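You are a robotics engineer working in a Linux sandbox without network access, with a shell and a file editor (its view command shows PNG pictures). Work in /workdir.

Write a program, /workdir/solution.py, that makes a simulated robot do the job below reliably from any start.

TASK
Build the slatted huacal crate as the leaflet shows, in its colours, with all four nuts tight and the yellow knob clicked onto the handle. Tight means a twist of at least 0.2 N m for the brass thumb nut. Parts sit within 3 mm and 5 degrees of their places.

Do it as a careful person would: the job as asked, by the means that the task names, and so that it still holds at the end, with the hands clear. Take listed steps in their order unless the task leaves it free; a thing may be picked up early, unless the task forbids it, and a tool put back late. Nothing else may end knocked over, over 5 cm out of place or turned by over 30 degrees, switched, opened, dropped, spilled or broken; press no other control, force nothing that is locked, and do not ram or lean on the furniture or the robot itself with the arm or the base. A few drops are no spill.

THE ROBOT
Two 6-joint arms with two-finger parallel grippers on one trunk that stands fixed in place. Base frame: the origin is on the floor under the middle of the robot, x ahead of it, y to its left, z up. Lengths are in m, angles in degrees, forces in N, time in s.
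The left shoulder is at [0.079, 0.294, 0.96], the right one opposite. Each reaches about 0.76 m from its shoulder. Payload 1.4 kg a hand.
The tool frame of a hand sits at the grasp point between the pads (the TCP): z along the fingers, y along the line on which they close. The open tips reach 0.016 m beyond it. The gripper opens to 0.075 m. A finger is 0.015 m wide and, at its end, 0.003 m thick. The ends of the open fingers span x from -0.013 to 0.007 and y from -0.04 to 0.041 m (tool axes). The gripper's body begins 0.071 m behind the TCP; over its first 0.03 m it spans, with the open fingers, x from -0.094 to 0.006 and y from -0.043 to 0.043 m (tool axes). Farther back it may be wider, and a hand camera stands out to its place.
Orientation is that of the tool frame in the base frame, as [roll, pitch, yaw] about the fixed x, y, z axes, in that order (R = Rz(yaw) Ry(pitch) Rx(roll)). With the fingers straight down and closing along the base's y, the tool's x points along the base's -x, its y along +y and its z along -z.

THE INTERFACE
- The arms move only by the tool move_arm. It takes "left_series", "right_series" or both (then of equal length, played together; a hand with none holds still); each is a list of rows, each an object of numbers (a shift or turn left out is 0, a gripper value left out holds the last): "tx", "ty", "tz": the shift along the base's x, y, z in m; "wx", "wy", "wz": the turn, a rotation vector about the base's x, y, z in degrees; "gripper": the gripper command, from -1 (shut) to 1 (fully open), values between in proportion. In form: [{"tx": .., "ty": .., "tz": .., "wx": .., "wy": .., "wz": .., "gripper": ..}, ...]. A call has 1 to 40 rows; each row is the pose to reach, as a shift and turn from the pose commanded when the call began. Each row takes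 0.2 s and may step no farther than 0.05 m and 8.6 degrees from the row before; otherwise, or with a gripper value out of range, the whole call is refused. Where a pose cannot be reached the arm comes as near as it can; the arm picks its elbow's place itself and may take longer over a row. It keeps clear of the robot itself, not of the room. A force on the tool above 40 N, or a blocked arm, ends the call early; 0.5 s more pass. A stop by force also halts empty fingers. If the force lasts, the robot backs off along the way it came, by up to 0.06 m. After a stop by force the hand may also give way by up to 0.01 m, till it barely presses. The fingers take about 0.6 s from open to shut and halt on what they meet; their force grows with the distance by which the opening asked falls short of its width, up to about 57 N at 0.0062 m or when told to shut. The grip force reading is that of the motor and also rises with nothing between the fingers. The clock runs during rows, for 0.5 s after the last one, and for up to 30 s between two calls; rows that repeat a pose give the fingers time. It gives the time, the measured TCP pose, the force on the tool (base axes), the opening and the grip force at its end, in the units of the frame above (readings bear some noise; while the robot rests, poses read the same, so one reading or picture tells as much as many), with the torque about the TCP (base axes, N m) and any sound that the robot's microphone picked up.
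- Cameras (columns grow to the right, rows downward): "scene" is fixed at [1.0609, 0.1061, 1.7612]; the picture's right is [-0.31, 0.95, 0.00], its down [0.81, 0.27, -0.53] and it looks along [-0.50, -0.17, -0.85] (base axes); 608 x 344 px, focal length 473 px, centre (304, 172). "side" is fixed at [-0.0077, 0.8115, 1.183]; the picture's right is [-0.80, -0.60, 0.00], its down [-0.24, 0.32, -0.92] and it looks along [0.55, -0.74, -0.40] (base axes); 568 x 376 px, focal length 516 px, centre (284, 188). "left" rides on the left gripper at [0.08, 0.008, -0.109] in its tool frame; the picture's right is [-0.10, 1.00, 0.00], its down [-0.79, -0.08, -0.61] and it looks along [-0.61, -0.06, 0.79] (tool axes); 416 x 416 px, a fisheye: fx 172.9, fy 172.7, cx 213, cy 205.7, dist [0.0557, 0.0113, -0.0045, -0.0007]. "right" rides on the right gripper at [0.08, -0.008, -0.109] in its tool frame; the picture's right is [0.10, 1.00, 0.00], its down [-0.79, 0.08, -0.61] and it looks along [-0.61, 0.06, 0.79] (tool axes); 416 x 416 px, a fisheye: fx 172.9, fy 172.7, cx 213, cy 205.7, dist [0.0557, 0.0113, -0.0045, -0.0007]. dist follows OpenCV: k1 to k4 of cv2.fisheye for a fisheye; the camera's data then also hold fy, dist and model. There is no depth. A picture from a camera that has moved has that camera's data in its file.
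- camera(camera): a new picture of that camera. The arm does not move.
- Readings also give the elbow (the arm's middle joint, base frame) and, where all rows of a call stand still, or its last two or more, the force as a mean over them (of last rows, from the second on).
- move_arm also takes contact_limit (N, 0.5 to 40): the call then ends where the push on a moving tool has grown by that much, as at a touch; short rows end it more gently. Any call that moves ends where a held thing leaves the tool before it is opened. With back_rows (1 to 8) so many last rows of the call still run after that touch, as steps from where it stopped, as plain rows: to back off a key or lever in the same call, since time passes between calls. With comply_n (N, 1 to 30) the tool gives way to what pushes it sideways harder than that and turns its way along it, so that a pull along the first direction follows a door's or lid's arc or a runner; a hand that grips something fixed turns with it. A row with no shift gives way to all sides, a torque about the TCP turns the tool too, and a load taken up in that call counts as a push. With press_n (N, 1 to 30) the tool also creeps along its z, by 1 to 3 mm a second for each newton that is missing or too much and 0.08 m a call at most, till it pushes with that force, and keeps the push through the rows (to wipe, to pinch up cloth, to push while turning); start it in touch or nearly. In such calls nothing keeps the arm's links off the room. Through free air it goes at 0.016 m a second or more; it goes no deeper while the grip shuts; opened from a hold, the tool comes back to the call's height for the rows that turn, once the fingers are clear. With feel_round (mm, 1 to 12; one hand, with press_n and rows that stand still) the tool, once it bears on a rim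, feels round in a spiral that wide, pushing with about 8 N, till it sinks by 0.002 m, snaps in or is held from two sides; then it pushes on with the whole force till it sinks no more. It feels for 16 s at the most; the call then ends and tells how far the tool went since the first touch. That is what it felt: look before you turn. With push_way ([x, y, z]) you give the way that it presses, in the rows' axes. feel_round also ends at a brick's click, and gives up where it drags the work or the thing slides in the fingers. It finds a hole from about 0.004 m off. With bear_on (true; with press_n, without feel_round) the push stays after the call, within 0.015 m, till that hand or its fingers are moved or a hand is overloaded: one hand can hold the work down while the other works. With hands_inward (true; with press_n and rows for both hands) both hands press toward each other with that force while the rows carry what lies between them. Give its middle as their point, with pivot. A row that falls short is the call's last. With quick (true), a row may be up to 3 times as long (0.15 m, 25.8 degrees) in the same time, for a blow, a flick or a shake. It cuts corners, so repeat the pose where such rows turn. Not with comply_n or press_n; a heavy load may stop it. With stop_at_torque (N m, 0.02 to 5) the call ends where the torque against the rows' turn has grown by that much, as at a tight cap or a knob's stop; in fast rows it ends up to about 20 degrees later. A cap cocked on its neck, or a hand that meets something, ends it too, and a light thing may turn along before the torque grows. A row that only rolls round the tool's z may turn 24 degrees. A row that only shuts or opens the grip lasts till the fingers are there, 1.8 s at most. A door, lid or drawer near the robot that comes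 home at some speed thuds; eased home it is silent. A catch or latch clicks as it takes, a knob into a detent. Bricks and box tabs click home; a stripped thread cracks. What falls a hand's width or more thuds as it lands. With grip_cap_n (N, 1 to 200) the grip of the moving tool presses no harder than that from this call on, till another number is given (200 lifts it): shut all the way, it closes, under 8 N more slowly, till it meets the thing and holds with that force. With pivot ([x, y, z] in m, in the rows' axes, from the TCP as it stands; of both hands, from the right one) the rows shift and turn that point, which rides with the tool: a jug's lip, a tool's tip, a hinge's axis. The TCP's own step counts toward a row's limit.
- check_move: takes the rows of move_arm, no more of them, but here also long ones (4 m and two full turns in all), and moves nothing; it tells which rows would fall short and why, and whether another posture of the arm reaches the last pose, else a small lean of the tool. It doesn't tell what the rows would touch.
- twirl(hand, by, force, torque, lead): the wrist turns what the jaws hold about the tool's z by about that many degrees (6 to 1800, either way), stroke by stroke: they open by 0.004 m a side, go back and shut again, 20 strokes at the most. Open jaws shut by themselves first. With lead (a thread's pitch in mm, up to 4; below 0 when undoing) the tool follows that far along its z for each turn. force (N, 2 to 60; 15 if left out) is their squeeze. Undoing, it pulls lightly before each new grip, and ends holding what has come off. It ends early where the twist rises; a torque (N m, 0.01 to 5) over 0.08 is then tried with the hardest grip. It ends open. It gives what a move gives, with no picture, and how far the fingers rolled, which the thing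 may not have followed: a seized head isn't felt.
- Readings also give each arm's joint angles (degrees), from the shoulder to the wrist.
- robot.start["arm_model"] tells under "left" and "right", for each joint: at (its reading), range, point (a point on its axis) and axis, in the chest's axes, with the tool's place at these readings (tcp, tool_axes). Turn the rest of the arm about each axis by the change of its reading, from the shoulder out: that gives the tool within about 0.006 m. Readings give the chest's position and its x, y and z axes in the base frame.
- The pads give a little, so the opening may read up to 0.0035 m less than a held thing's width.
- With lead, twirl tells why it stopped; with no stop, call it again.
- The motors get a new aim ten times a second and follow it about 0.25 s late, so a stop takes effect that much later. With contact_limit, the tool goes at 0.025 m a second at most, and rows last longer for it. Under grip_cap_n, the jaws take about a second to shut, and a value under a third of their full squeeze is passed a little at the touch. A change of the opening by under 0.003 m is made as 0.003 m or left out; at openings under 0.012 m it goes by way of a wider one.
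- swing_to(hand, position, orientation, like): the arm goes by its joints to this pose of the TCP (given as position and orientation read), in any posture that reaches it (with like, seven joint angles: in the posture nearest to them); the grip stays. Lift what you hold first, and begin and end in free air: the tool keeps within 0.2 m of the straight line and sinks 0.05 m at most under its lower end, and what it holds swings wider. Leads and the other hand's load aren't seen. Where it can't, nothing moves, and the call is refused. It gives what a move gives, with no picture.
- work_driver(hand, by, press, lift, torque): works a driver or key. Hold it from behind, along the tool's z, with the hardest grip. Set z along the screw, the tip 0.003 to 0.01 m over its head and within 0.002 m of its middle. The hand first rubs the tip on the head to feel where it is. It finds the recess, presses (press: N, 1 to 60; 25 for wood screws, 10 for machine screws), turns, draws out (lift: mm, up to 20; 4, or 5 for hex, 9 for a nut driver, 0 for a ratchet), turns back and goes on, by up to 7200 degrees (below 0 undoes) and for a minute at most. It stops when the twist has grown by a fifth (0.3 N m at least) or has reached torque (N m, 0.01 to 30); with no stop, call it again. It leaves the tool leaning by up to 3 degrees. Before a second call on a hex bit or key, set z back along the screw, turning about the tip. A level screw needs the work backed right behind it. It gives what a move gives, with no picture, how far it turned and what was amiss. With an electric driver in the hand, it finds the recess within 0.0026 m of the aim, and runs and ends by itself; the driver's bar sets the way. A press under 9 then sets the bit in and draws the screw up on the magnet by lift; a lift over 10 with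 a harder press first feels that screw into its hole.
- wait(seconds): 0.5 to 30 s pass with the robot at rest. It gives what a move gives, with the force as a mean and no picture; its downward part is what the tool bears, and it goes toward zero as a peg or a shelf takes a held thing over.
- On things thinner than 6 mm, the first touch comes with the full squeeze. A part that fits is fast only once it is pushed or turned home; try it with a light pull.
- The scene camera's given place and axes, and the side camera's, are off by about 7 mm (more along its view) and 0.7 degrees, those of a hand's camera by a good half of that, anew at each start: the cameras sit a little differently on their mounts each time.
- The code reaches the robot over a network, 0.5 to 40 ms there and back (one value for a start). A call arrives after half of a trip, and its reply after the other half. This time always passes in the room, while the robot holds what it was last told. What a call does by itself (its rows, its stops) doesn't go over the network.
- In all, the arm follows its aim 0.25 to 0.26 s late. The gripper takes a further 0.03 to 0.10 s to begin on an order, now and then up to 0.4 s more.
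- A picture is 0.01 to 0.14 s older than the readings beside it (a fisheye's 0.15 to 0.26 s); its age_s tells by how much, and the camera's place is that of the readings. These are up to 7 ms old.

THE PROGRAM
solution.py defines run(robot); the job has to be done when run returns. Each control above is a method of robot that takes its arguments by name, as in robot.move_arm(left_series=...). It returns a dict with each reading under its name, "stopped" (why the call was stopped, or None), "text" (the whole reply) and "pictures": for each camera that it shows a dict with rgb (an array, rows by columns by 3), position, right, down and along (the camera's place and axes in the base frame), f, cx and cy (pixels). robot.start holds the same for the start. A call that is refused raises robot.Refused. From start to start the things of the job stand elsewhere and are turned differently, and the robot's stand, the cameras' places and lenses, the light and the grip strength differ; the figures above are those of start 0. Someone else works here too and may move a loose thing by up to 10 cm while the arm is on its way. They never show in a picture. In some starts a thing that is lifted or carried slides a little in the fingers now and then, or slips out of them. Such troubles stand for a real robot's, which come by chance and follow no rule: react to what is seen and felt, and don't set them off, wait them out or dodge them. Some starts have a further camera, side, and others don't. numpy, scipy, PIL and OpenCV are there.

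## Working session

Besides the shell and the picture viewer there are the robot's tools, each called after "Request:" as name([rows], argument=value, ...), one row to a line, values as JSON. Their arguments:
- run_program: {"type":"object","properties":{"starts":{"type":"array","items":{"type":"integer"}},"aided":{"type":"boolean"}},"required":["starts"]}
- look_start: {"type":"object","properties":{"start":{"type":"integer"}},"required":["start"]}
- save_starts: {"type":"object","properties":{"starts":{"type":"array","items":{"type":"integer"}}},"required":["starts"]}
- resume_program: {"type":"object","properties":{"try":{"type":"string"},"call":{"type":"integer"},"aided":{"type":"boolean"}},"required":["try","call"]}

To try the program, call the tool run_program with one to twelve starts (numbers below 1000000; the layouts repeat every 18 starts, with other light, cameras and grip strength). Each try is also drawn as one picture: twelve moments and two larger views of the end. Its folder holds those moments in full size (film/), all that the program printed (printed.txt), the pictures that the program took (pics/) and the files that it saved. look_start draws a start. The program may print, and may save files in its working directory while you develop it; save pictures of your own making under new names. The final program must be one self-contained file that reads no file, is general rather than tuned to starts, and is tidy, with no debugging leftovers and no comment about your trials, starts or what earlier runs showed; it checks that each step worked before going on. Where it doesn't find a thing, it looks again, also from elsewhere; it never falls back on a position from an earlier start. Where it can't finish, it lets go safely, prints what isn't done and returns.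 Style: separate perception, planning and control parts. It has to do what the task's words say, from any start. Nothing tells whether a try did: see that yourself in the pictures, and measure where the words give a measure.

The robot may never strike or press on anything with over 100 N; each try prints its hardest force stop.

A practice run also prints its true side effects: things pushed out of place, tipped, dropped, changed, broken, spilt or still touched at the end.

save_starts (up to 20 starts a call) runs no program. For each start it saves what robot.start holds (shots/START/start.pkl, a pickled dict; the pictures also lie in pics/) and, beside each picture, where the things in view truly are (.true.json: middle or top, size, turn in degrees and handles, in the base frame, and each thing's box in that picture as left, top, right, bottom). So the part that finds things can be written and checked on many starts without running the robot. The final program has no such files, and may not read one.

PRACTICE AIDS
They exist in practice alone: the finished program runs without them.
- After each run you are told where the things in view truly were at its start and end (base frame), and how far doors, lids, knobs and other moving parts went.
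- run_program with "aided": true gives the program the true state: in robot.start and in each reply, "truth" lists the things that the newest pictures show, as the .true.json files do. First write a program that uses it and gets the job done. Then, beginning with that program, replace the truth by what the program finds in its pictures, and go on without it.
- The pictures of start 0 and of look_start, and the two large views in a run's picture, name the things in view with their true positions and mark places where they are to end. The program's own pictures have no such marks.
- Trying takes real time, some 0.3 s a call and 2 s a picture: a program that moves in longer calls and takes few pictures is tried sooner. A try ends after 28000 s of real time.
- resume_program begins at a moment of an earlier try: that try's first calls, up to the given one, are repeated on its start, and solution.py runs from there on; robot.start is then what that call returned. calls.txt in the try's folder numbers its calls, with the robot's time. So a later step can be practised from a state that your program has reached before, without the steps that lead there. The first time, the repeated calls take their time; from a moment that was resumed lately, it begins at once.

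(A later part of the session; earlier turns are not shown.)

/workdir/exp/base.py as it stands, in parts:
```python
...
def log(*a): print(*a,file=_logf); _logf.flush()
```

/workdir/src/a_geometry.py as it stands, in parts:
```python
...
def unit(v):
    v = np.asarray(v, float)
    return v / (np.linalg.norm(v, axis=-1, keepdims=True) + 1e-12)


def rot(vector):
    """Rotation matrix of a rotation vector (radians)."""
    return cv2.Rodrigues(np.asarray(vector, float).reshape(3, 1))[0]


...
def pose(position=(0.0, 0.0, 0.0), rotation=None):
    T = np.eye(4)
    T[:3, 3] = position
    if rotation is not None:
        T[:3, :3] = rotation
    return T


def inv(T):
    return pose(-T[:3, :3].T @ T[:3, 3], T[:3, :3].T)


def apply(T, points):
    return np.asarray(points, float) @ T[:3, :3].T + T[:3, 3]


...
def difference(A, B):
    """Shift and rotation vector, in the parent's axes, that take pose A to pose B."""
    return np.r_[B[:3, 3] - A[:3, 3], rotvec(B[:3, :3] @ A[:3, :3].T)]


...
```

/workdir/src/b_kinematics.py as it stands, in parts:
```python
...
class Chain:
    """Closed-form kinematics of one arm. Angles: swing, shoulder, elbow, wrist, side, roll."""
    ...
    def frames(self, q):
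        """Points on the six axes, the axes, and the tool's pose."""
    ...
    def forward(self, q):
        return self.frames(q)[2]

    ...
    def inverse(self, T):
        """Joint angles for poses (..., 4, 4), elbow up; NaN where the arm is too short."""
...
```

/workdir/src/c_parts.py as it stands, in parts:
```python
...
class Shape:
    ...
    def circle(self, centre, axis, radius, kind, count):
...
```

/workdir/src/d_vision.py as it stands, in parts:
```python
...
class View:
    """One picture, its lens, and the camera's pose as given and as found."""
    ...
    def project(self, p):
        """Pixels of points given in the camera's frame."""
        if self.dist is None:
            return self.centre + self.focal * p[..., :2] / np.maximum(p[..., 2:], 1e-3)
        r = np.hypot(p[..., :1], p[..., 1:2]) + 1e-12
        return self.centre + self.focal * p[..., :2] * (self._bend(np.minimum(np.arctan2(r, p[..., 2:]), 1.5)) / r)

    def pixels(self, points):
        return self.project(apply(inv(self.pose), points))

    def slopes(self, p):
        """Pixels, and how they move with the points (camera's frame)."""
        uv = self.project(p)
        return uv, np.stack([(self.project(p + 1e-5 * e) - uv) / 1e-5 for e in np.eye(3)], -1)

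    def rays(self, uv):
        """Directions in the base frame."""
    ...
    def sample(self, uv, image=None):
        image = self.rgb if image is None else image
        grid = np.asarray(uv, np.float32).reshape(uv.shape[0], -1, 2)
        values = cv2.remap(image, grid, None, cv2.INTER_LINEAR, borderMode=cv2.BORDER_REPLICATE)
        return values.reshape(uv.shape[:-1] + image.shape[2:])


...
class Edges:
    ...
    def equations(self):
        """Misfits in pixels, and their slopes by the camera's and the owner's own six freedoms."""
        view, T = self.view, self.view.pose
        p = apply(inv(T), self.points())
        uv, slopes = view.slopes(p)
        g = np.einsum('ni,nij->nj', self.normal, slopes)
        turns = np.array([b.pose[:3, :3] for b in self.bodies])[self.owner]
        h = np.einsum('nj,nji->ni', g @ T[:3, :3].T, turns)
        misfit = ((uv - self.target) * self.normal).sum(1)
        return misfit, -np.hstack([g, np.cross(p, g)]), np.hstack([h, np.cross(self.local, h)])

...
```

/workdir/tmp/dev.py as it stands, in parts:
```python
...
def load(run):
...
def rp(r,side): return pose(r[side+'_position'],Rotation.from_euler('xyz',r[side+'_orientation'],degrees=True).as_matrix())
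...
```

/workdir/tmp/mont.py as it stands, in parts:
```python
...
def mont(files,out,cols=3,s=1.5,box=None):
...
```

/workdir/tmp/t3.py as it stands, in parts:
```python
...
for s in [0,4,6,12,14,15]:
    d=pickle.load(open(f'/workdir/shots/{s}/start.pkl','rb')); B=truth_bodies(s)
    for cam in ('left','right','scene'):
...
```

View /workdir/tmp/a.png

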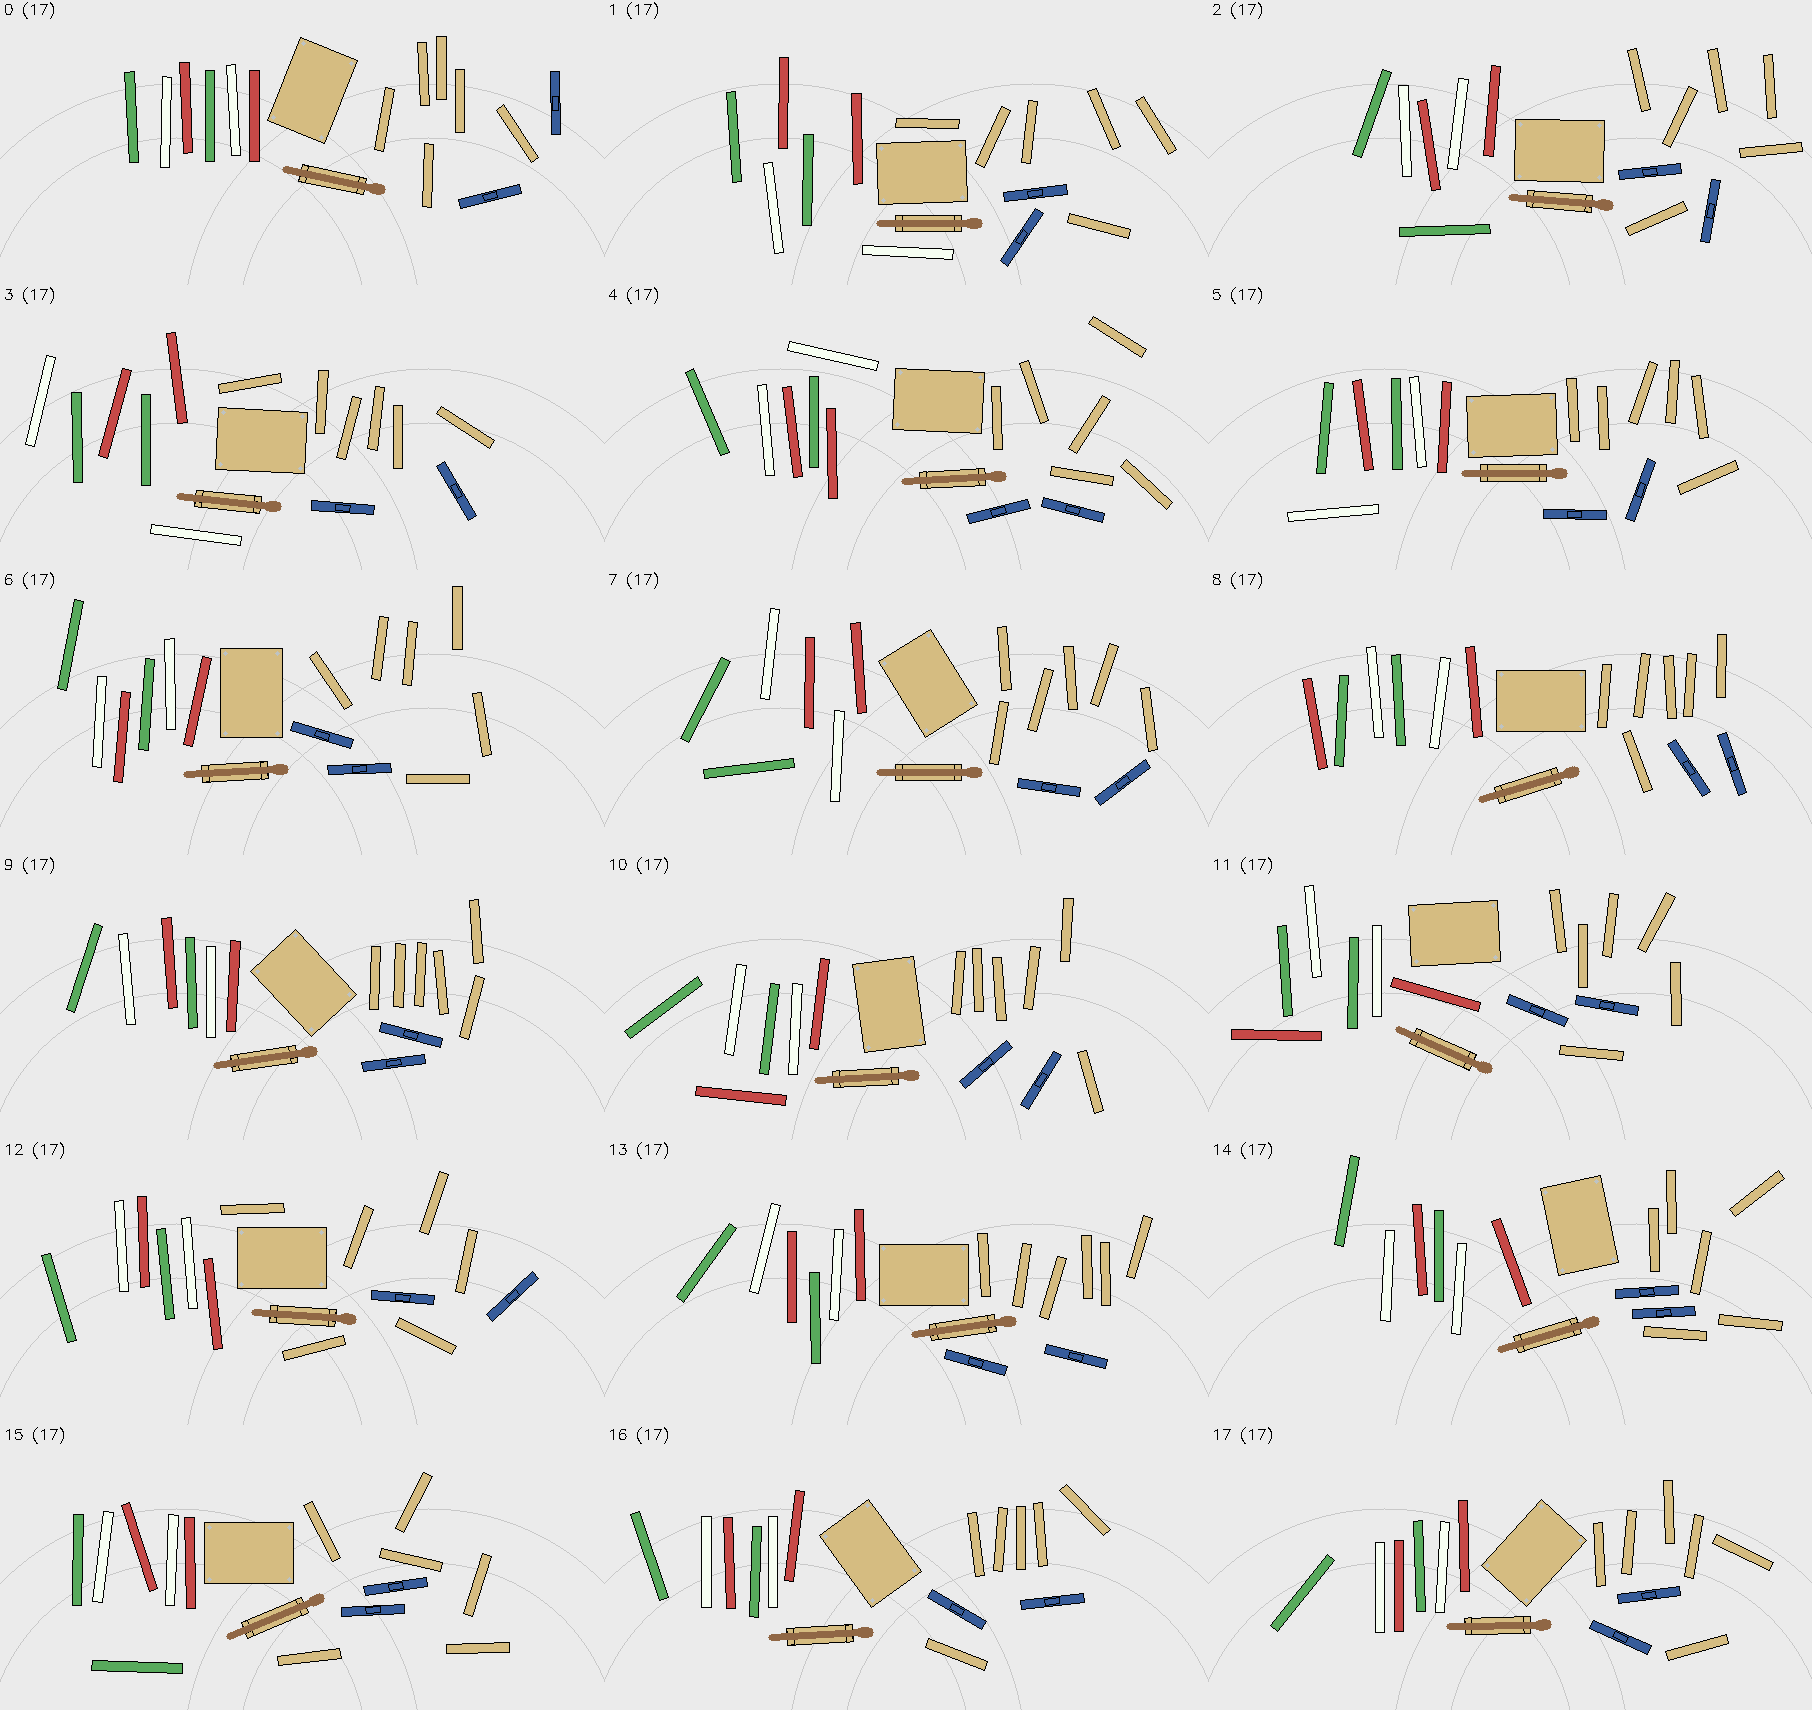

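```bash
cd /workdir && cat > tmp/err.py <<'E'
exec(open('/workdir/tmp/dev.py').read())
D=pickle.load(open('/workdir/tmp/ba0.pkl','rb'))
def grav(ch,q):
    pts,ax,T=ch.frames(q); cs=[(pts[1]+pts[2])/2,(pts[2]+pts[3])/2,(pts[3]+pts[4])/2,apply(T,[-.04,0,-.11])]; ms=[1.5,1.0,.45,.7]; first=[1,2,3,5]
    tau=np.zeros(6)
    for c,m,f in zip(cs,ms,first):
        for j in range(f+1): tau[j]+=ax[j]@np.cross(c-pts[j],[0,0,-9.81*m])
    return tau
for run in D:
  for side in('left','right'):
    P=[p for p in D[run]['pics'] if p['side']==side]
    if len(P)<10: continue
    ch=Chain([.06,.3,.96],-1) if side=='left' else Chain([.06,-.3,.96],1)
    Ts=[rp(p['r'],side) for p in P]; qs=[ch.inverse(T) for T in Ts]; M=inv(Ts[0])@P[0]['given']; tg=np.array([grav(ch,q) for q in qs])
    first=np.array([p['first'] for p in P]); w=np.where(first,1,.2)
    def model(x,i,mode):
        q=qs[i]+x[:6]+(x[18:24]*tg[i] if 'g' in mode else 0)+(x[24:30]*(qs[i]-np.mean(qs,0)) if 's' in mode else 0)
        T=ch.forward(q)@M@pose(x[6:9],rot(x[9:12]))
        if 'b' in mode: T=pose(x[12:15],rot(x[15:18]))@T
        return T
    sig=np.r_[[.05]*6,[.004]*3,[.007]*3,[.005]*3,[.005]*3,[.02]*6,[.02]*6]
    print(run,side,'chest',P[0]['r']['chest position'],P[0]['r']['chest axes'][0])
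    for mode in('','g','s','gs','gsb'):
        f=lambda x:np.r_[np.concatenate([difference(model(x,i,mode),P[i]['pose'])/np.r_[[.0005]*3,[.002]*3]*w[i] for i in range(len(P))]),x/sig]
        x=least_squares(f,np.zeros(30)).x; R=np.array([difference(model(x,i,mode),P[i]['pose']) for i in range(len(P))])
        print('  %3s'%mode,'rms mm',(np.sqrt((R[first,:3]**2).mean(0))*1e3).round(2),'deg',np.degrees(np.sqrt((R[first,3:]**2).mean(0))).round(2),'dq',np.degrees(x[:6]).round(1),'mount',(x[6:9]*1e3).round(1),np.degrees(x[9:12]).round(1),('g',np.degrees(x[18:24]).round(2)) if mode=='g' else '')
    if run=='005_start19' and side=='left':
        for i in range(len(P)):
            Tt=P[i]['pose']@inv(M@pose(x[6:9],rot(x[9:12]))); print(P[i]['n'],'q',np.degrees(qs[i]).round(1),'dq',np.degrees(ch.inverse(Tt)-qs[i]).round(2),'res',(R[i,:3]*1e3).round(1))
E
python tmp/err.py
```

```text
004_start1 left chest [-0.0, 0.0001, 0.96] [1.0, -0.0002, 0.0]
      rms mm [0.52 1.64 0.51] deg [0.21 0.24 0.22] dq [ 0.8  1.5 -0.8  2.  -0.2  3.2] mount [0.9 3.9 1. ] [-0.2 -0.1 -0. ] 
    g rms mm [0.54 1.57 0.4 ] deg [0.18 0.18 0.2 ] dq [ 0.8  1.1 -3.9  2.4 -0.3  3.2] mount [1.  3.5 2.2] [-0.3 -0.1 -0. ] ('g', array([ 0.  ,  0.04,  0.72, -0.16,  2.43,  0.01]))
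    s rms mm [0.45 0.92 0.72] deg [0.16 0.21 0.25] dq [ 0.8  1.6 -1.1  2.5 -0.1  3.2] mount [0.9 3.4 1.4] [-0.5 -0.1 -0. ] 
   gs rms mm [0.44 0.92 0.55] deg [0.16 0.2  0.25] dq [ 0.8  1.4 -3.5  2.5 -0.1  3.1] mount [1.1 3.5 1.9] [-0.5 -0.1 -0. ] 
  gsb rms mm [0.42 0.59 0.42] deg [0.1  0.12 0.18] dq [ 0.4  0.1 -1.5  2.6  0.3  2.5] mount [1.3 3.7 1.3] [-0.2  0.1  0.1] 
004_start5 left chest [-0.0, 0.0001, 0.96] [1.0, -0.0002, 0.0]
      rms mm [0.76 1.44 0.64] deg [0.18 0.19 0.17] dq [ 0.4  1.3 -1.1  1.8 -0.7  0.1] mount [-5.2  2.  -3.6] [-0.5 -0.1  0.1] 
    g rms mm [0.79 1.39 0.54] deg [0.18 0.1  0.15] dq [ 0.4  0.8 -3.9  2.1 -0.7  0. ] mount [-5.1  1.4 -2.4] [-0.6 -0.1  0.1] ('g', array([-0.  ,  0.05,  0.64, -0.02,  1.78,  0.01]))
    s rms mm [0.66 0.82 0.66] deg [0.17 0.11 0.23] dq [ 0.4  1.4 -1.5  2.3 -0.7  0. ] mount [-5.   1.  -3.2] [-0.8 -0.1  0.1] 
   gs rms mm [0.64 0.79 0.53] deg [0.16 0.1  0.23] dq [ 0.3  0.6 -3.3  2.  -0.7  0. ] mount [-4.9  1.2 -2.8] [-0.8 -0.1  0.1] 
  gsb rms mm [0.46 0.39 0.22] deg [0.08 0.08 0.12] dq [ 0.4 -0.4 -1.4  1.8 -0.5 -0.2] mount [-4.4  1.6 -3.6] [-0.7 -0.   0.1] 
004_start3 left chest [-0.0001, -0.0003, 0.96] [1.0, -0.0002, 0.0]
      rms mm [0.47 0.74 0.33] deg [0.07 0.23 0.14] dq [ 0.4  0.4  0.2  0.3  0.3 -1.5] mount [ 2.5  2.8 -3.2] [-0.2 -0.1 -0.2] 
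    g rms mm [0.47 0.72 0.2 ] deg [0.08 0.13 0.13] dq [ 0.4 -0.  -2.1  0.5  0.3 -1.5] mount [ 2.5  2.3 -2.3] [-0.2 -0.1 -0.2] ('g', array([0.  , 0.06, 0.51, 0.18, 1.02, 0.  ]))
    s rms mm [0.49 0.45 0.37] deg [0.06 0.15 0.12] dq [ 0.3  0.4 -0.2  0.7  0.3 -1.5] mount [ 2.5  1.7 -2.8] [-0.3 -0.1 -0.2] 
   gs rms mm [0.38 0.42 0.2 ] deg [0.07 0.13 0.12] dq [ 0.3  0.1 -2.3  0.6  0.4 -1.5] mount [ 2.6  1.9 -2.4] [-0.3 -0.1 -0.2] 
  gsb rms mm [0.32 0.38 0.14] deg [0.05 0.12 0.11] dq [ 0.1 -0.2 -1.4  0.4  0.5 -1.8] mount [ 2.4  1.8 -2.4] [-0.3 -0.  -0.1] 
004_start10 left chest [0.0, -0.0, 0.9599] [1.0, 0.0, 0.0]
      rms mm [0.5  0.84 1.  ] deg [0.27 0.19 0.18] dq [ 0.1 -1.2  2.  -1.8  0.9  0.6] mount [ 1.1 -1.7  0.1] [ 0.6 -0.  -0. ] 
    g rms mm [0.41 0.78 0.47] deg [0.19 0.17 0.18] dq [ 0.1 -3.5  1.9 -1.9  0.9  0.6] mount [ 1.2 -1.5  0.5] [ 0.6 -0.  -0. ] ('g', array([-0.  ,  0.32,  0.04,  0.19,  0.07, -0.01]))
    s rms mm [0.46 0.73 0.5 ] deg [0.2  0.18 0.17] dq [ 0.1 -1.3  1.9 -1.8  0.9  0.6] mount [ 1.1 -2.   0.2] [ 0.7 -0.  -0. ] 
   gs rms mm [0.41 0.68 0.47] deg [0.18 0.17 0.17] dq [ 0.1 -4.   2.5 -2.4  0.9  0.6] mount [ 1.1 -1.3  0.2] [ 0.7 -0.  -0. ] 
  gsb rms mm [0.31 0.54 0.38] deg [0.08 0.12 0.14] dq [ 0.7 -1.3  0.2 -1.4  1.2  1. ] mount [ 1.5 -1.   0.4] [ 0.5 -0.1 -0.1] 
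005_start19 left chest [0.0001, -0.0001, 0.9601] [1.0, 0.0, 0.0]
      rms mm [1.53 3.08 0.93] deg [0.41 0.25 0.13] dq [ 0.5  1.6 -1.7  2.4  0.3  2.8] mount [-1.   1.9  2. ] [ 0.2 -0.3 -0.1] 
    g rms mm [1.55 2.97 0.89] deg [0.37 0.25 0.13] dq [ 0.5  1.4 -3.1  2.5  0.3  2.8] mount [-1.   1.3  3.2] [ 0.1 -0.3 -0.1] ('g', array([-0.  ,  0.01,  0.3 ,  0.78,  0.84, -0.  ]))
    s rms mm [0.84 1.5  1.02] deg [0.37 0.23 0.36] dq [ 0.6  1.6 -1.7  2.7  0.3  2.7] mount [-0.8  1.1  2.9] [ 0.  -0.3 -0.1] 
   gs rms mm [0.85 1.49 0.95] deg [0.37 0.24 0.35] dq [ 0.6  2.3 -2.2  2.6  0.3  2.7] mount [-0.8  1.2  3.1] [-0.1 -0.3 -0.1] 
  gsb rms mm [0.48 0.59 0.48] deg [0.07 0.14 0.1 ] dq [ 0.4  0.8 -0.2  2.3  0.5  2.2] mount [-0.8  1.3  2.9] [ 0.  -0.2 -0.1] 
0 q [-14.2  11.   85.8  82.9  -0.3 -14.3] dq [ 0.5   1.68 -1.89  2.29  0.29  2.76] res [ 0.4  0.7 -0.2]
3 q [-0.7 10.1 96.1 54.  -0.3 -0.9] dq [-0.02  1.6  -1.83  2.59  0.52  2.35] res [-0.5 -0.5  0.1]
5 q [-0.7 10.1 96.1 54.  -0.3 -0.6] dq [-0.    1.58 -1.82  2.6   0.47  2.26] res [-0.6 -0.6  0.2]
7 q [-0.8 10.1 96.1 54.  -0.4 -0.7] dq [ 0.09  1.53 -1.73  2.5   0.61  2.36] res [-0.7 -0.1 -0.1]
9 q [-0.8 10.1 96.1 54.  -0.4 -0.7] dq [ 0.12  1.49 -1.67  2.46  0.63  2.38] res [-0.8  0.1 -0.2]
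11 q [22.2 12.2 99.2 44.2 -3.  -6.9] dq [-0.38  1.8  -2.22  3.07  0.86  1.8 ] res [ 0.2 -0.1  1. ]
13 q [ -0.1  17.5 110.6  26.6  -0.1  -0.4] dq [ 0.07  1.71 -2.31  3.    0.59  2.31] res [ 0.4 -0.1  0.5]
15 q [ -1.9  16.4 113.2  45.2   8.5  57.6] dq [ 0.21  1.8  -2.29  2.79  0.43  2.24] res [ 0.2  0.3 -0. ]
17 q [  2.4  10.4 120.3  45.5  -9.  -67.1] dq [-0.02  1.58 -1.82  2.32  0.63  2.25] res [-0.1 -0.5  0. ]
19 q [-15.    6.3 112.5  36.8   6.2  13.2] dq [ 0.53  1.55 -1.48  2.31  0.33  2.69] res [-0.1  0.5 -0.6]
21 q [-53.5  29.9  84.6  46.8  -7.7 -21.9] dq [ 1.03  1.41 -1.15  2.45  0.09  3.57] res [ 0.8  0.6 -0.8]
23 q [-28.5  28.3  84.2  51.8  12.6  39.5] dq [ 0.51  1.69 -2.19  3.16  0.03  2.87] res [-0.4 -0.1 -0.1]
25 q [-45.5  27.3  90.1  28.7  -8.5 -12.5] dq [ 0.81  1.38 -1.37  2.68  0.29  3.33] res [ 0.   0.2 -0.2]
27 q [-42.7  28.   82.8  48.9   0.9   2.1] dq [ 0.49  1.38 -1.67  2.68 -0.33  2.8 ] res [-1.1 -1.5  0.4]
29 q [-42.5  28.2  82.5  49.    0.8   2.2] dq [ 0.62  1.5  -1.61  2.82  0.04  3.18] res [-0.6 -0.3 -0.4]
31 q [-42.4  28.6  82.2  49.1   0.9   2.3] dq [ 0.61  1.48 -1.65  2.88  0.02  3.2 ] res [-0.6 -0.3 -0.1]
33 q [-42.1  28.9  81.7  49.1   1.    2.6] dq [ 0.6   1.57 -1.77  2.95 -0.03  3.2 ] res [-0.4 -0.4 -0.2]
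35 q [-42.2  28.9  81.7  49.2   1.    2.6] dq [ 0.68  1.55 -1.72  2.93 -0.04  3.17] res [-0.3  0.  -0.2]
37 q [-42.3  28.9  82.   49.3   0.9   2.6] dq [ 0.8   1.54 -1.62  2.82 -0.01  3.18] res [ 0.1  0.6 -0.6]
39 q [-42.5  28.7  82.7  49.2   0.9   2.5] dq [ 0.94  1.53 -1.57  2.8   0.09  3.24] res [ 0.5  1.2 -0.8]
41 q [-42.4  28.5  82.9  49.2   0.9   2.4] dq [ 0.88  1.53 -1.59  2.82  0.11  3.29] res [ 0.4  1.  -0.6]
43 q [-42.3  28.   83.6  48.8   0.9   2.5] dq [ 0.77  1.61 -1.76  2.96  0.13  3.27] res [ 0.1  0.3 -0.4]
45 q [-42.2  27.7  83.9  48.8   0.9   2.6] dq [ 0.66  1.64 -1.75  2.95  0.08  3.26] res [-0.2 -0.2 -0.5]
47 q [-42.2  27.8  83.8  48.9   0.9   2.6] dq [ 0.68  1.48 -1.53  2.76  0.09  3.28] res [-0.3  0.1 -0.6]
49 q [-42.3  27.8  83.9  48.7   0.9   2.6] dq [ 0.79  1.56 -1.72  2.93  0.09  3.3 ] res [ 0.2  0.5 -0.2]
51 q [-42.4  27.9  83.1  48.8   0.9   2.5] dq [ 0.92  1.53 -1.75  3.01  0.09  3.31] res [0.6 1.2 0.1]
53 q [-42.5  27.9  83.   49.    0.9   2.4] dq [ 0.97  1.5  -1.67  2.91  0.14  3.32] res [ 0.8  1.4 -0.1]
55 q [-42.6  27.9  82.4  49.4   0.9   2.4] dq [ 0.97  1.5  -1.68  2.95  0.16  3.32] res [0.8 1.4 0. ]
57 q [-42.7  27.9  82.   49.9   0.8   2.2] dq [ 0.97  1.69 -1.96  3.14  0.2   3.33] res [1.1 1.1 0.1]
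59 q [-42.6  28.   81.9  49.9   1.    2.3] dq [ 0.89  1.65 -1.99  3.24  0.09  3.25] res [0.6 0.8 0.5]
61 q [-42.6  27.9  82.7  49.4   0.9   2.3] dq [ 0.91  1.68 -1.96  3.15  0.1   3.27] res [0.8 0.7 0.2]
63 q [-42.7  27.9  83.   48.9   0.8   2.3] dq [ 0.94  1.61 -1.88  3.11  0.21  3.32] res [0.8 1.  0.2]
65 q [-42.7  27.9  83.2  48.9   0.7   1.8] dq [ 0.95  1.65 -1.99  3.15  0.22  3.32] res [1.  0.8 0.4]
67 q [-42.6  27.9  83.2  48.9   0.6   1.1] dq [ 0.87  1.59 -1.89  3.07  0.14  3.29] res [0.6 0.6 0.3]
69 q [-42.5  28.   83.   49.    0.5   0.6] dq [ 0.79  1.57 -1.82  3.    0.2   3.31] res [0.3 0.3 0.1]
71 q [-42.6  27.9  83.   49.    0.3   0.6] dq [ 0.91  1.66 -1.97  3.12  0.16  3.26] res [0.8 0.6 0.2]
73 q [-42.7  28.   83.   49.    0.5   1.3] dq [ 0.94  1.59 -1.85  3.06  0.08  3.25] res [0.8 1.  0.2]
75 q [-42.6  28.   83.   49.    0.4   1.9] dq [ 0.92  1.62 -1.93  3.13  0.12  3.23] res [0.7 0.8 0.4]
005_start19 right chest [0.0001, -0.0001, 0.9601] [1.0, 0.0, 0.0]
      rms mm [1.08 1.8  1.05] deg [0.18 0.13 0.11] dq [ 0.6 -1.6  2.1 -2.5  1.8  3.1] mount [-0.5  2.1 -7.1] [0.4 0.1 0.2] 
    g rms mm [0.96 1.83 0.7 ] deg [0.16 0.15 0.11] dq [ 0.6 -2.4  1.8 -2.3  1.8  3.1] mount [-0.5  1.6 -6.3] [0.3 0.1 0.2] ('g', array([ 0.  ,  0.12,  0.05,  0.35,  1.06, -0.01]))
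    s rms mm [0.62 1.04 0.66] deg [0.17 0.14 0.25] dq [ 0.8 -1.7  2.1 -2.2  1.8  3.1] mount [-0.7  1.6 -6.1] [0.3 0.1 0.1] 
   gs rms mm [0.6  1.04 0.66] deg [0.17 0.14 0.25] dq [ 0.8 -2.1  1.5 -2.1  1.8  3.1] mount [-0.7  1.5 -5.9] [0.3 0.1 0.1] 
  gsb rms mm [0.2  0.36 0.25] deg [0.05 0.05 0.11] dq [ 0.5 -0.1 -0.5 -1.9  1.9  3.1] mount [-0.8  0.6 -5. ] [0.4 0.1 0.2] 
005_start10 left chest [0.0, -0.0, 0.9599] [1.0, 0.0, 0.0]
      rms mm [1.16 1.47 1.07] deg [0.34 0.24 0.15] dq [ 0.5 -1.4  1.7 -1.7  1.4  0.8] mount [ 0.3 -3.   0.1] [ 0.7 -0.  -0. ] 
    g rms mm [0.95 1.42 0.43] deg [0.29 0.22 0.14] dq [ 0.5 -2.6  0.4 -1.4  1.5  0.8] mount [ 0.3 -3.6  2. ] [0.6 0.1 0.1] ('g', array([-0.  ,  0.15,  0.32,  0.15,  3.09,  0.01]))
    s rms mm [0.67 0.91 0.59] deg [0.29 0.18 0.23] dq [ 0.4 -1.5  1.5 -1.   1.4  0.8] mount [ 0.7 -4.4  2.2] [0.4 0.1 0.1] 
   gs rms mm [0.6  0.92 0.46] deg [0.28 0.19 0.23] dq [ 0.4 -0.9 -0.8 -0.9  1.4  0.8] mount [ 0.6 -4.4  2.9] [0.3 0.1 0.1] 
  gsb rms mm [0.51 0.71 0.23] deg [0.07 0.07 0.11] dq [ 0.6  0.5 -1.2 -0.5  1.4  0.7] mount [ 1.1 -3.   1.2] [ 0.4  0.  -0. ] 
005_start10 right chest [0.0, -0.0, 0.9599] [1.0, 0.0, 0.0]
      rms mm [3.32 4.45 2.61] deg [0.27 0.25 0.12] dq [ 0.4 -2.1  3.3 -4.7 -0.4  1.4] mount [  5.    3.5 -12.5] [-0.1  0.1 -0. ] 
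    g rms mm [2.72 4.52 1.35] deg [0.24 0.31 0.11] dq [ 0.4 -4.2  3.  -3.8 -0.4  1.4] mount [ 4.6  1.  -9. ] [-0.3  0.1 -0. ] ('g', array([ 0.  ,  0.22,  0.03, -0.  ,  2.91, -0.04]))
    s rms mm [1.82 2.73 1.27] deg [0.25 0.3  0.52] dq [ 0.4 -2.7  3.4 -3.8 -0.4  1.2] mount [ 5.2  1.3 -7.4] [-0.5  0.1 -0. ] 
   gs rms mm [1.76 2.74 1.23] deg [0.24 0.27 0.52] dq [ 0.4 -3.   2.3 -3.4 -0.4  1.2] mount [ 5.2  1.  -7.4] [-0.2  0.1 -0. ] 
  gsb rms mm [0.42 0.63 0.41] deg [0.05 0.07 0.11] dq [-0.2  0.4 -1.  -3.1 -0.6  0.9] mount [ 5.1  1.  -5.7] [-0.   0.2  0. ] 
005_start3 left chest [-0.0001, -0.0003, 0.96] [1.0, -0.0002, 0.0]
      rms mm [0.68 0.91 0.62] deg [0.13 0.13 0.09] dq [ 0.3  0.5 -0.3  0.5  0.4 -1.6] mount [ 2.   2.  -3.6] [-0.  -0.1 -0.2] 
    g rms mm [0.67 0.89 0.57] deg [0.1  0.08 0.09] dq [ 0.3  0.4 -0.6  0.6  0.4 -1.6] mount [ 2.   1.4 -2.8] [-0.2 -0.1 -0.1] ('g', array([-0.  ,  0.01,  0.02,  0.74,  1.46,  0.01]))
    s rms mm [0.61 0.81 0.64] deg [0.11 0.07 0.08] dq [ 0.4  0.4 -0.5  0.9  0.4 -1.6] mount [ 2.1  1.  -2.5] [-0.2 -0.1 -0.2] 
   gs rms mm [0.61 0.81 0.56] deg [0.09 0.07 0.08] dq [ 0.4  0.8 -1.1  0.8  0.4 -1.6] mount [ 2.   1.2 -2.2] [-0.3 -0.1 -0.1] 
  gsb rms mm [0.26 0.56 0.36] deg [0.05 0.05 0.07] dq [ 0.1  0.6  0.1  0.6  0.6 -2. ] mount [ 2.2  0.5 -2. ] [-0.3  0.1 -0.1] 
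005_start3 right chest [-0.0001, -0.0003, 0.96] [1.0, -0.0002, 0.0]
      rms mm [1.57 1.49 1.39] deg [0.49 0.32 0.11] dq [-0.2 -0.2  0.9 -1.2 -0.3  2. ] mount [ 0.1 -1.8 -7.1] [-0.7 -0.2 -0.1] 
    g rms mm [1.44 1.38 0.88] deg [0.46 0.27 0.1 ] dq [-0.2 -1.5  1.  -0.9 -0.3  2. ] mount [ 0.  -3.5 -4.8] [-0.8 -0.2 -0.1] ('g', array([-0.  ,  0.14, -0.05,  0.82,  0.72,  0.02]))
    s rms mm [1.1  0.85 0.96] deg [0.45 0.27 0.17] dq [-0.2 -0.6  1.3 -1.  -0.3  1.9] mount [ 0.  -3.1 -4.6] [-0.7 -0.2 -0.1] 
   gs rms mm [1.08 0.87 1.  ] deg [0.45 0.25 0.17] dq [-0.2  0.3  2.1 -1.1 -0.3  1.9] mount [-0.  -2.9 -5. ] [-0.6 -0.2 -0.1] 
  gsb rms mm [0.4  0.51 0.37] deg [0.07 0.04 0.09] dq [-0.3  1.9  0.4 -0.9 -0.6  2.3] mount [ 0.1 -2.8 -3.9] [-0.6 -0.2 -0.1] 
```

```bash
cd /workdir && cat > tmp/f1.py <<'E'
exec(open('/workdir/tmp/dev.py').read())
ims=[]
for run,side in(('005_start3','left'),('005_start19','right')):
    L=load(run); seen=set()
    for n,name,kw,r in L:
        if n and side in r['pictures']:
            w=round(r['last'][side+'_grip_width'],3)
            if w in seen or len(seen)>3: continue
            seen.add(w); v=View(r['pictures'][side]); T=rp(r['last'],side); M=inv(T)@v.given
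            if len(seen)==1: print(M)
            im=(np.clip(v.rgb[...,::-1]/255,0,1)**.5*255).astype(np.uint8); s=3.5
            im=cv2.resize(im,None,fx=s,fy=s,interpolation=cv2.INTER_CUBIC)
            for sg in(1,-1):
                for p in [(x,sg*w/2,z) for x,z in[(.006,z) for z in np.arange(.016,-.072,-.008)]+[(-.094*t,.016-.087*t) for t in np.linspace(0,1,10)]]:
                    uv=v.project(apply(inv(M),p)); cv2.circle(im,tuple(np.rint((uv+.5)*s).astype(int)),2,(0,0,255),-1)
            ims.append(im[int(165*s):int(325*s),int(85*s):int(345*s)])
mont(ims,'/workdir/tmp/a.png',2,.9)
E
python tmp/f1.py
```

```text
[[-0.098 -0.786 -0.61   0.08 ]
 [ 0.995 -0.078 -0.06   0.009]
 [-0.001 -0.613  0.79  -0.109]
 [ 0.     0.     0.     1.   ]]
[[ 0.096 -0.788 -0.608  0.08 ]
 [ 0.995  0.075  0.059 -0.008]
 [-0.001 -0.611  0.792 -0.109]
 [ 0.     0.     0.     1.   ]]
```

View /workdir/tmp/a.png

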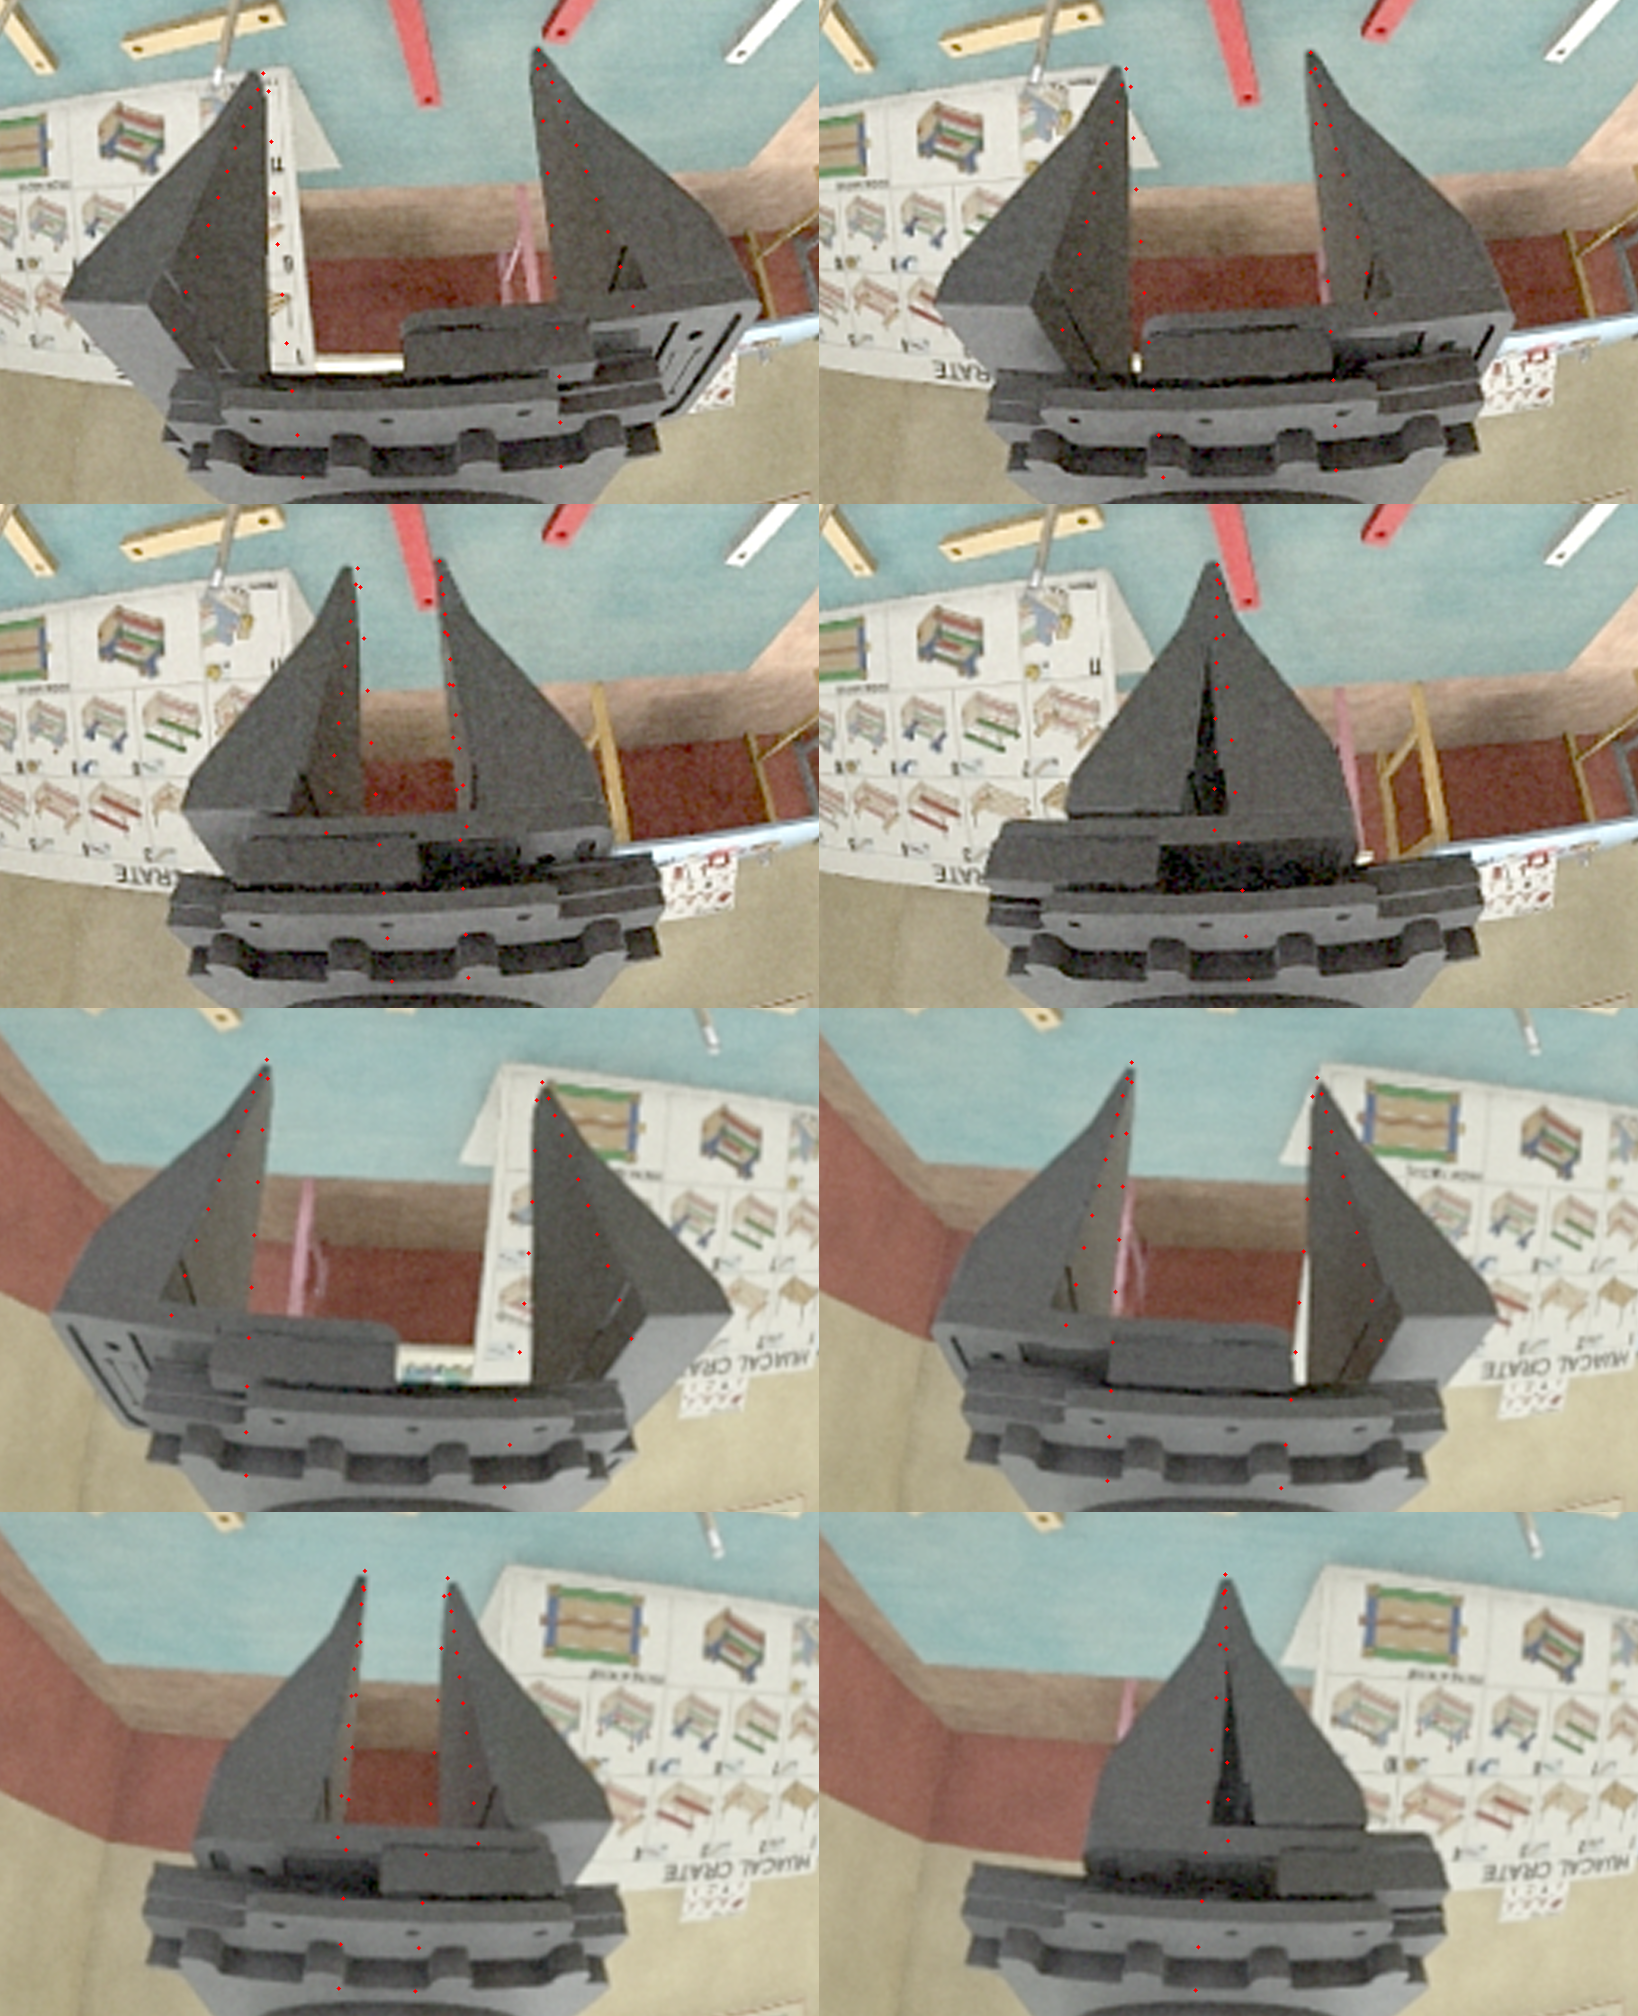

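```bash
cd /workdir && cat > tmp/f2.py <<'E'
exec(open('/workdir/tmp/dev.py').read())
obs=[]; cams=[]
def add(key,pic,T,w):
    v=View(pic); M=inv(T)@v.given
    if key not in cams: cams.append(key)
    obs.append((cams.index(key),v,M,w))
for run in ['005_start3','005_start19','005_start10','004_start1','004_start5']:
    L=load(run); cnt={}
    for n,name,kw,r in L:
        for side in('left','right'):
            if side in r['pictures'] and (n or run[2]=='5'):
                w=r['last'][side+'_grip_width']; k=(side,round(w,3)); cnt[k]=cnt.get(k,0)+1
                if cnt[k]<=2 and n<110 and not .004<w<.009: add((int(run.split('start')[1]),side),r['pictures'][side],rp(r['last'],side),w)
for s in range(18):
    d=pickle.load(open(f'/workdir/shots/{s}/start.pkl','rb'))
    for side in('left','right'): add((s,side),d['pictures'][side],rp(d,side),d[side+'_grip_width'])
print(len(obs),len(cams))
_,v,M,w=obs[0]; v.pose=M
def back(px,x):
    d=v.rays(np.array(px)/3.15+(85,165)-.5); p=M[:3,3]+d*(x-M[0,3])/d[0]; return p-[0,w/2,0]
outer=np.array([back(p,x) for p,x in[((538,48),.002),((548,56),.002),((566,84),.003),((590,116),.003),((640,158),.002),((690,200),.001),((725,243),0),((755,288),0)]])
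inner=np.array([back(p,x) for p,x in[((532,62),.001),((531,80),-.008),((538,160),-.026),((553,290),-.056)]]); 
inner=np.array([[.0,0,.015],[-.009,0,.011],[-.03,.001,-.015],[-.055,.002,-.045]])
X0=np.vstack([outer,inner]); print(X0*1e3); X=X0.copy(); mounts=np.zeros((len(cams),6))
chains=[list(range(7,-1,-1))+[8,9,10,11]]
Wt=[];
for a,b in zip(chains[0],chains[0][1:]):
    n=max(2,int(np.linalg.norm(X[a]-X[b])/.002))
    for t in (np.arange(n)+.5)/n:
        r=np.zeros((2,len(X))); r[0,a]=1-t; r[0,b]=t; r[1,a]=-1; r[1,b]=1; Wt.append(r)
Wt=np.array(Wt); isin=Wt[:,0,8:].sum(1)>.99
for it,reach in enumerate((7,6,5,4,3,3,2,2,1.5,1.5,1.5,1.5)):
    N=X.size+6*len(cams); H=np.zeros((N,N)); g=np.zeros(N); allm=[]
    for c,v,M,w in obs:
        C=M@pose(mounts[c,:3],rot(mounts[c,3:])); v.pose=C; luma=np.log(v.rgb@LUMA+15).astype(np.float32)
        for sg in(1,-1):
            S=np.array([1,sg,1]); P=(Wt[:,0]@X+[0,w/2,0])*S; Tn=unit(Wt[:,1]@X)*S
            p=apply(inv(C),P); uv,sl=v.slopes(p); al=unit(v.pixels(P+1e-4*Tn)-uv); nm=al[:,::-1]*(-1,1)*sg
            off=np.arange(-reach-2,reach+2.1,.5); pr=v.sample(uv[:,None]+off[:,None]*nm[:,None],np.ascontiguousarray(v.rgb@LUMA))
            resp=pr[:,3:]-pr[:,:-3]; o=(off[3:]+off[:-3])/2; sc=np.where((resp[:,1:-1]>=resp[:,2:])&(resp[:,1:-1]>resp[:,:-2])&(resp[:,1:-1]>15)&(pr[:,:-5]<95),np.minimum(resp[:,1:-1],50)*np.exp(-.7*(o[1:-1]/reach)**2),0)
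            b=sc.argmax(1); i=np.arange(len(b)); a_,b_,c_=(resp[i,b+k] for k in range(3)); m=-(o[b+1]+.25*(a_-c_)/np.minimum(a_-2*b_+c_,-1e-6)); ok=(sc[i,b]>0)&~(isin&(w<.015))
            gg=np.einsum('ni,nij->nj',nm,sl); J=np.zeros((len(b),N)); J[:,X.size+6*c:X.size+6*c+6]=-np.c_[gg,np.cross(p,gg)]
            J[:,:X.size]=(Wt[:,0,:,None]*((gg@C[:3,:3].T)*S)[:,None]).reshape(len(b),-1)
            wt=ok/(1+(m/(.4*reach))**2)**2/.6**2; H+=J.T@(J*wt[:,None]); g+=J.T@(wt*m); allm.append(m[ok])
    sig=np.r_[np.full(X.size,.004 if it>1 else .001),np.tile([.0025]*3+[.005]*3,len(cams))]
    d=-np.linalg.solve(H+np.diag(sig**-2),g+np.r_[(X-X0).ravel(),mounts.ravel()]/sig**2); X+=d[:X.size].reshape(-1,3); mounts+=d[X.size:].reshape(-1,6)
    m=np.concatenate(allm); print(it,len(m),np.median(np.abs(m)))
print((X*1e3).round(1).tolist()); print('sd',mounts.std(0),'mean',mounts.mean(0))
for k,m in list(zip(cams,mounts))[:9]: print(k,(m[:3]*1e3).round(1),np.degrees(m[3:]).round(2))
ims=[]
for c,v,M,w in [obs[i] for i in(0,3,5,12,-1,-2,-7,-10)]:
    v.pose=M@pose(mounts[c,:3],rot(mounts[c,3:])); im=(np.clip(v.rgb[...,::-1]/255,0,1)**.5*255).astype(np.uint8); s=3.5; im=cv2.resize(im,None,fx=s,fy=s,interpolation=cv2.INTER_CUBIC)
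    for sg in(1,-1):
        for uv in v.pixels((Wt[:,0]@X+[0,w/2,0])*[1,sg,1]): cv2.circle(im,tuple(np.rint((uv+.5)*s-.5).astype(int)),1,(0,0,255),-1)
    ims.append(im[int(165*s):int(290*s),int(85*s):int(345*s)])
mont(ims,'/workdir/tmp/a.png',2,.8)
E
python tmp/f2.py
```

```text
82 38
[[  2.      1.755  23.727]
 [  2.      3.601  18.971]
 [  3.      4.696   3.103]
 [  3.      7.093 -10.813]
 [  2.     14.55  -25.637]
 [  1.     21.459 -38.494]
 [  0.     24.823 -49.763]
 [  0.     26.29  -60.863]
 [  0.      0.     15.   ]
 [ -9.      0.     11.   ]
 [-30.      1.    -15.   ]
 [-55.      2.    -45.   ]]
0 10768 2.196047358214855
1 11246 0.3602241091430187
2 11464 0.2410780186764896
3 11575 0.22126627527177334
4 11563 0.2127528078854084
5 11592 0.19929525442421436
6 11555 0.19167844578623772
7 11561 0.18048936128616333
8 11535 0.1760728433728218
9 11538 0.1703815795481205
10 11566 0.17059311270713806
11 11581 0.16790721565485
[[6.3, 0.8, 14.0], [7.7, 1.7, 11.2], [7.6, 2.8, 6.2], [7.8, 6.3, -14.4], [8.0, 11.0, -26.3], [7.9, 19.0, -44.9], [8.7, 22.5, -56.3], [8.6, 22.8, -61.1], [4.3, 0.3, 15.1], [-5.0, 0.1, 14.8], [-18.0, -0.1, -1.3], [-55.9, 2.4, -44.2]]
sd [0.002 0.002 0.004 0.004 0.003 0.004] mean [-0.     0.001  0.001 -0.     0.     0.   ]
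(3, 'left') [ 0.8  1.4 -2.2] [-0.2   0.35 -0.18]
(3, 'right') [-0.1 -1.6 -3. ] [-0.36 -0.14 -0.25]
(19, 'left') [-1.1  1.6  3.1] [-0.02 -0.15 -0.09]
(19, 'right') [-0.9  1.1 -4.9] [0.35 0.14 0.11]
(10, 'left') [ 0.7 -3.3  1.3] [0.5  0.07 0.3 ]
(10, 'right') [ 5.   2.1 -5.7] [-0.05  0.2   0.08]
(1, 'left') [1.2 1.6 0.5] [-0.2   0.23  0.15]
(5, 'left') [-4.1  0.4 -3.4] [-0.44 -0.33  0.43]
(0, 'left') [-0.6  3.2 -3.5] [0.18 0.1  0.33]
```

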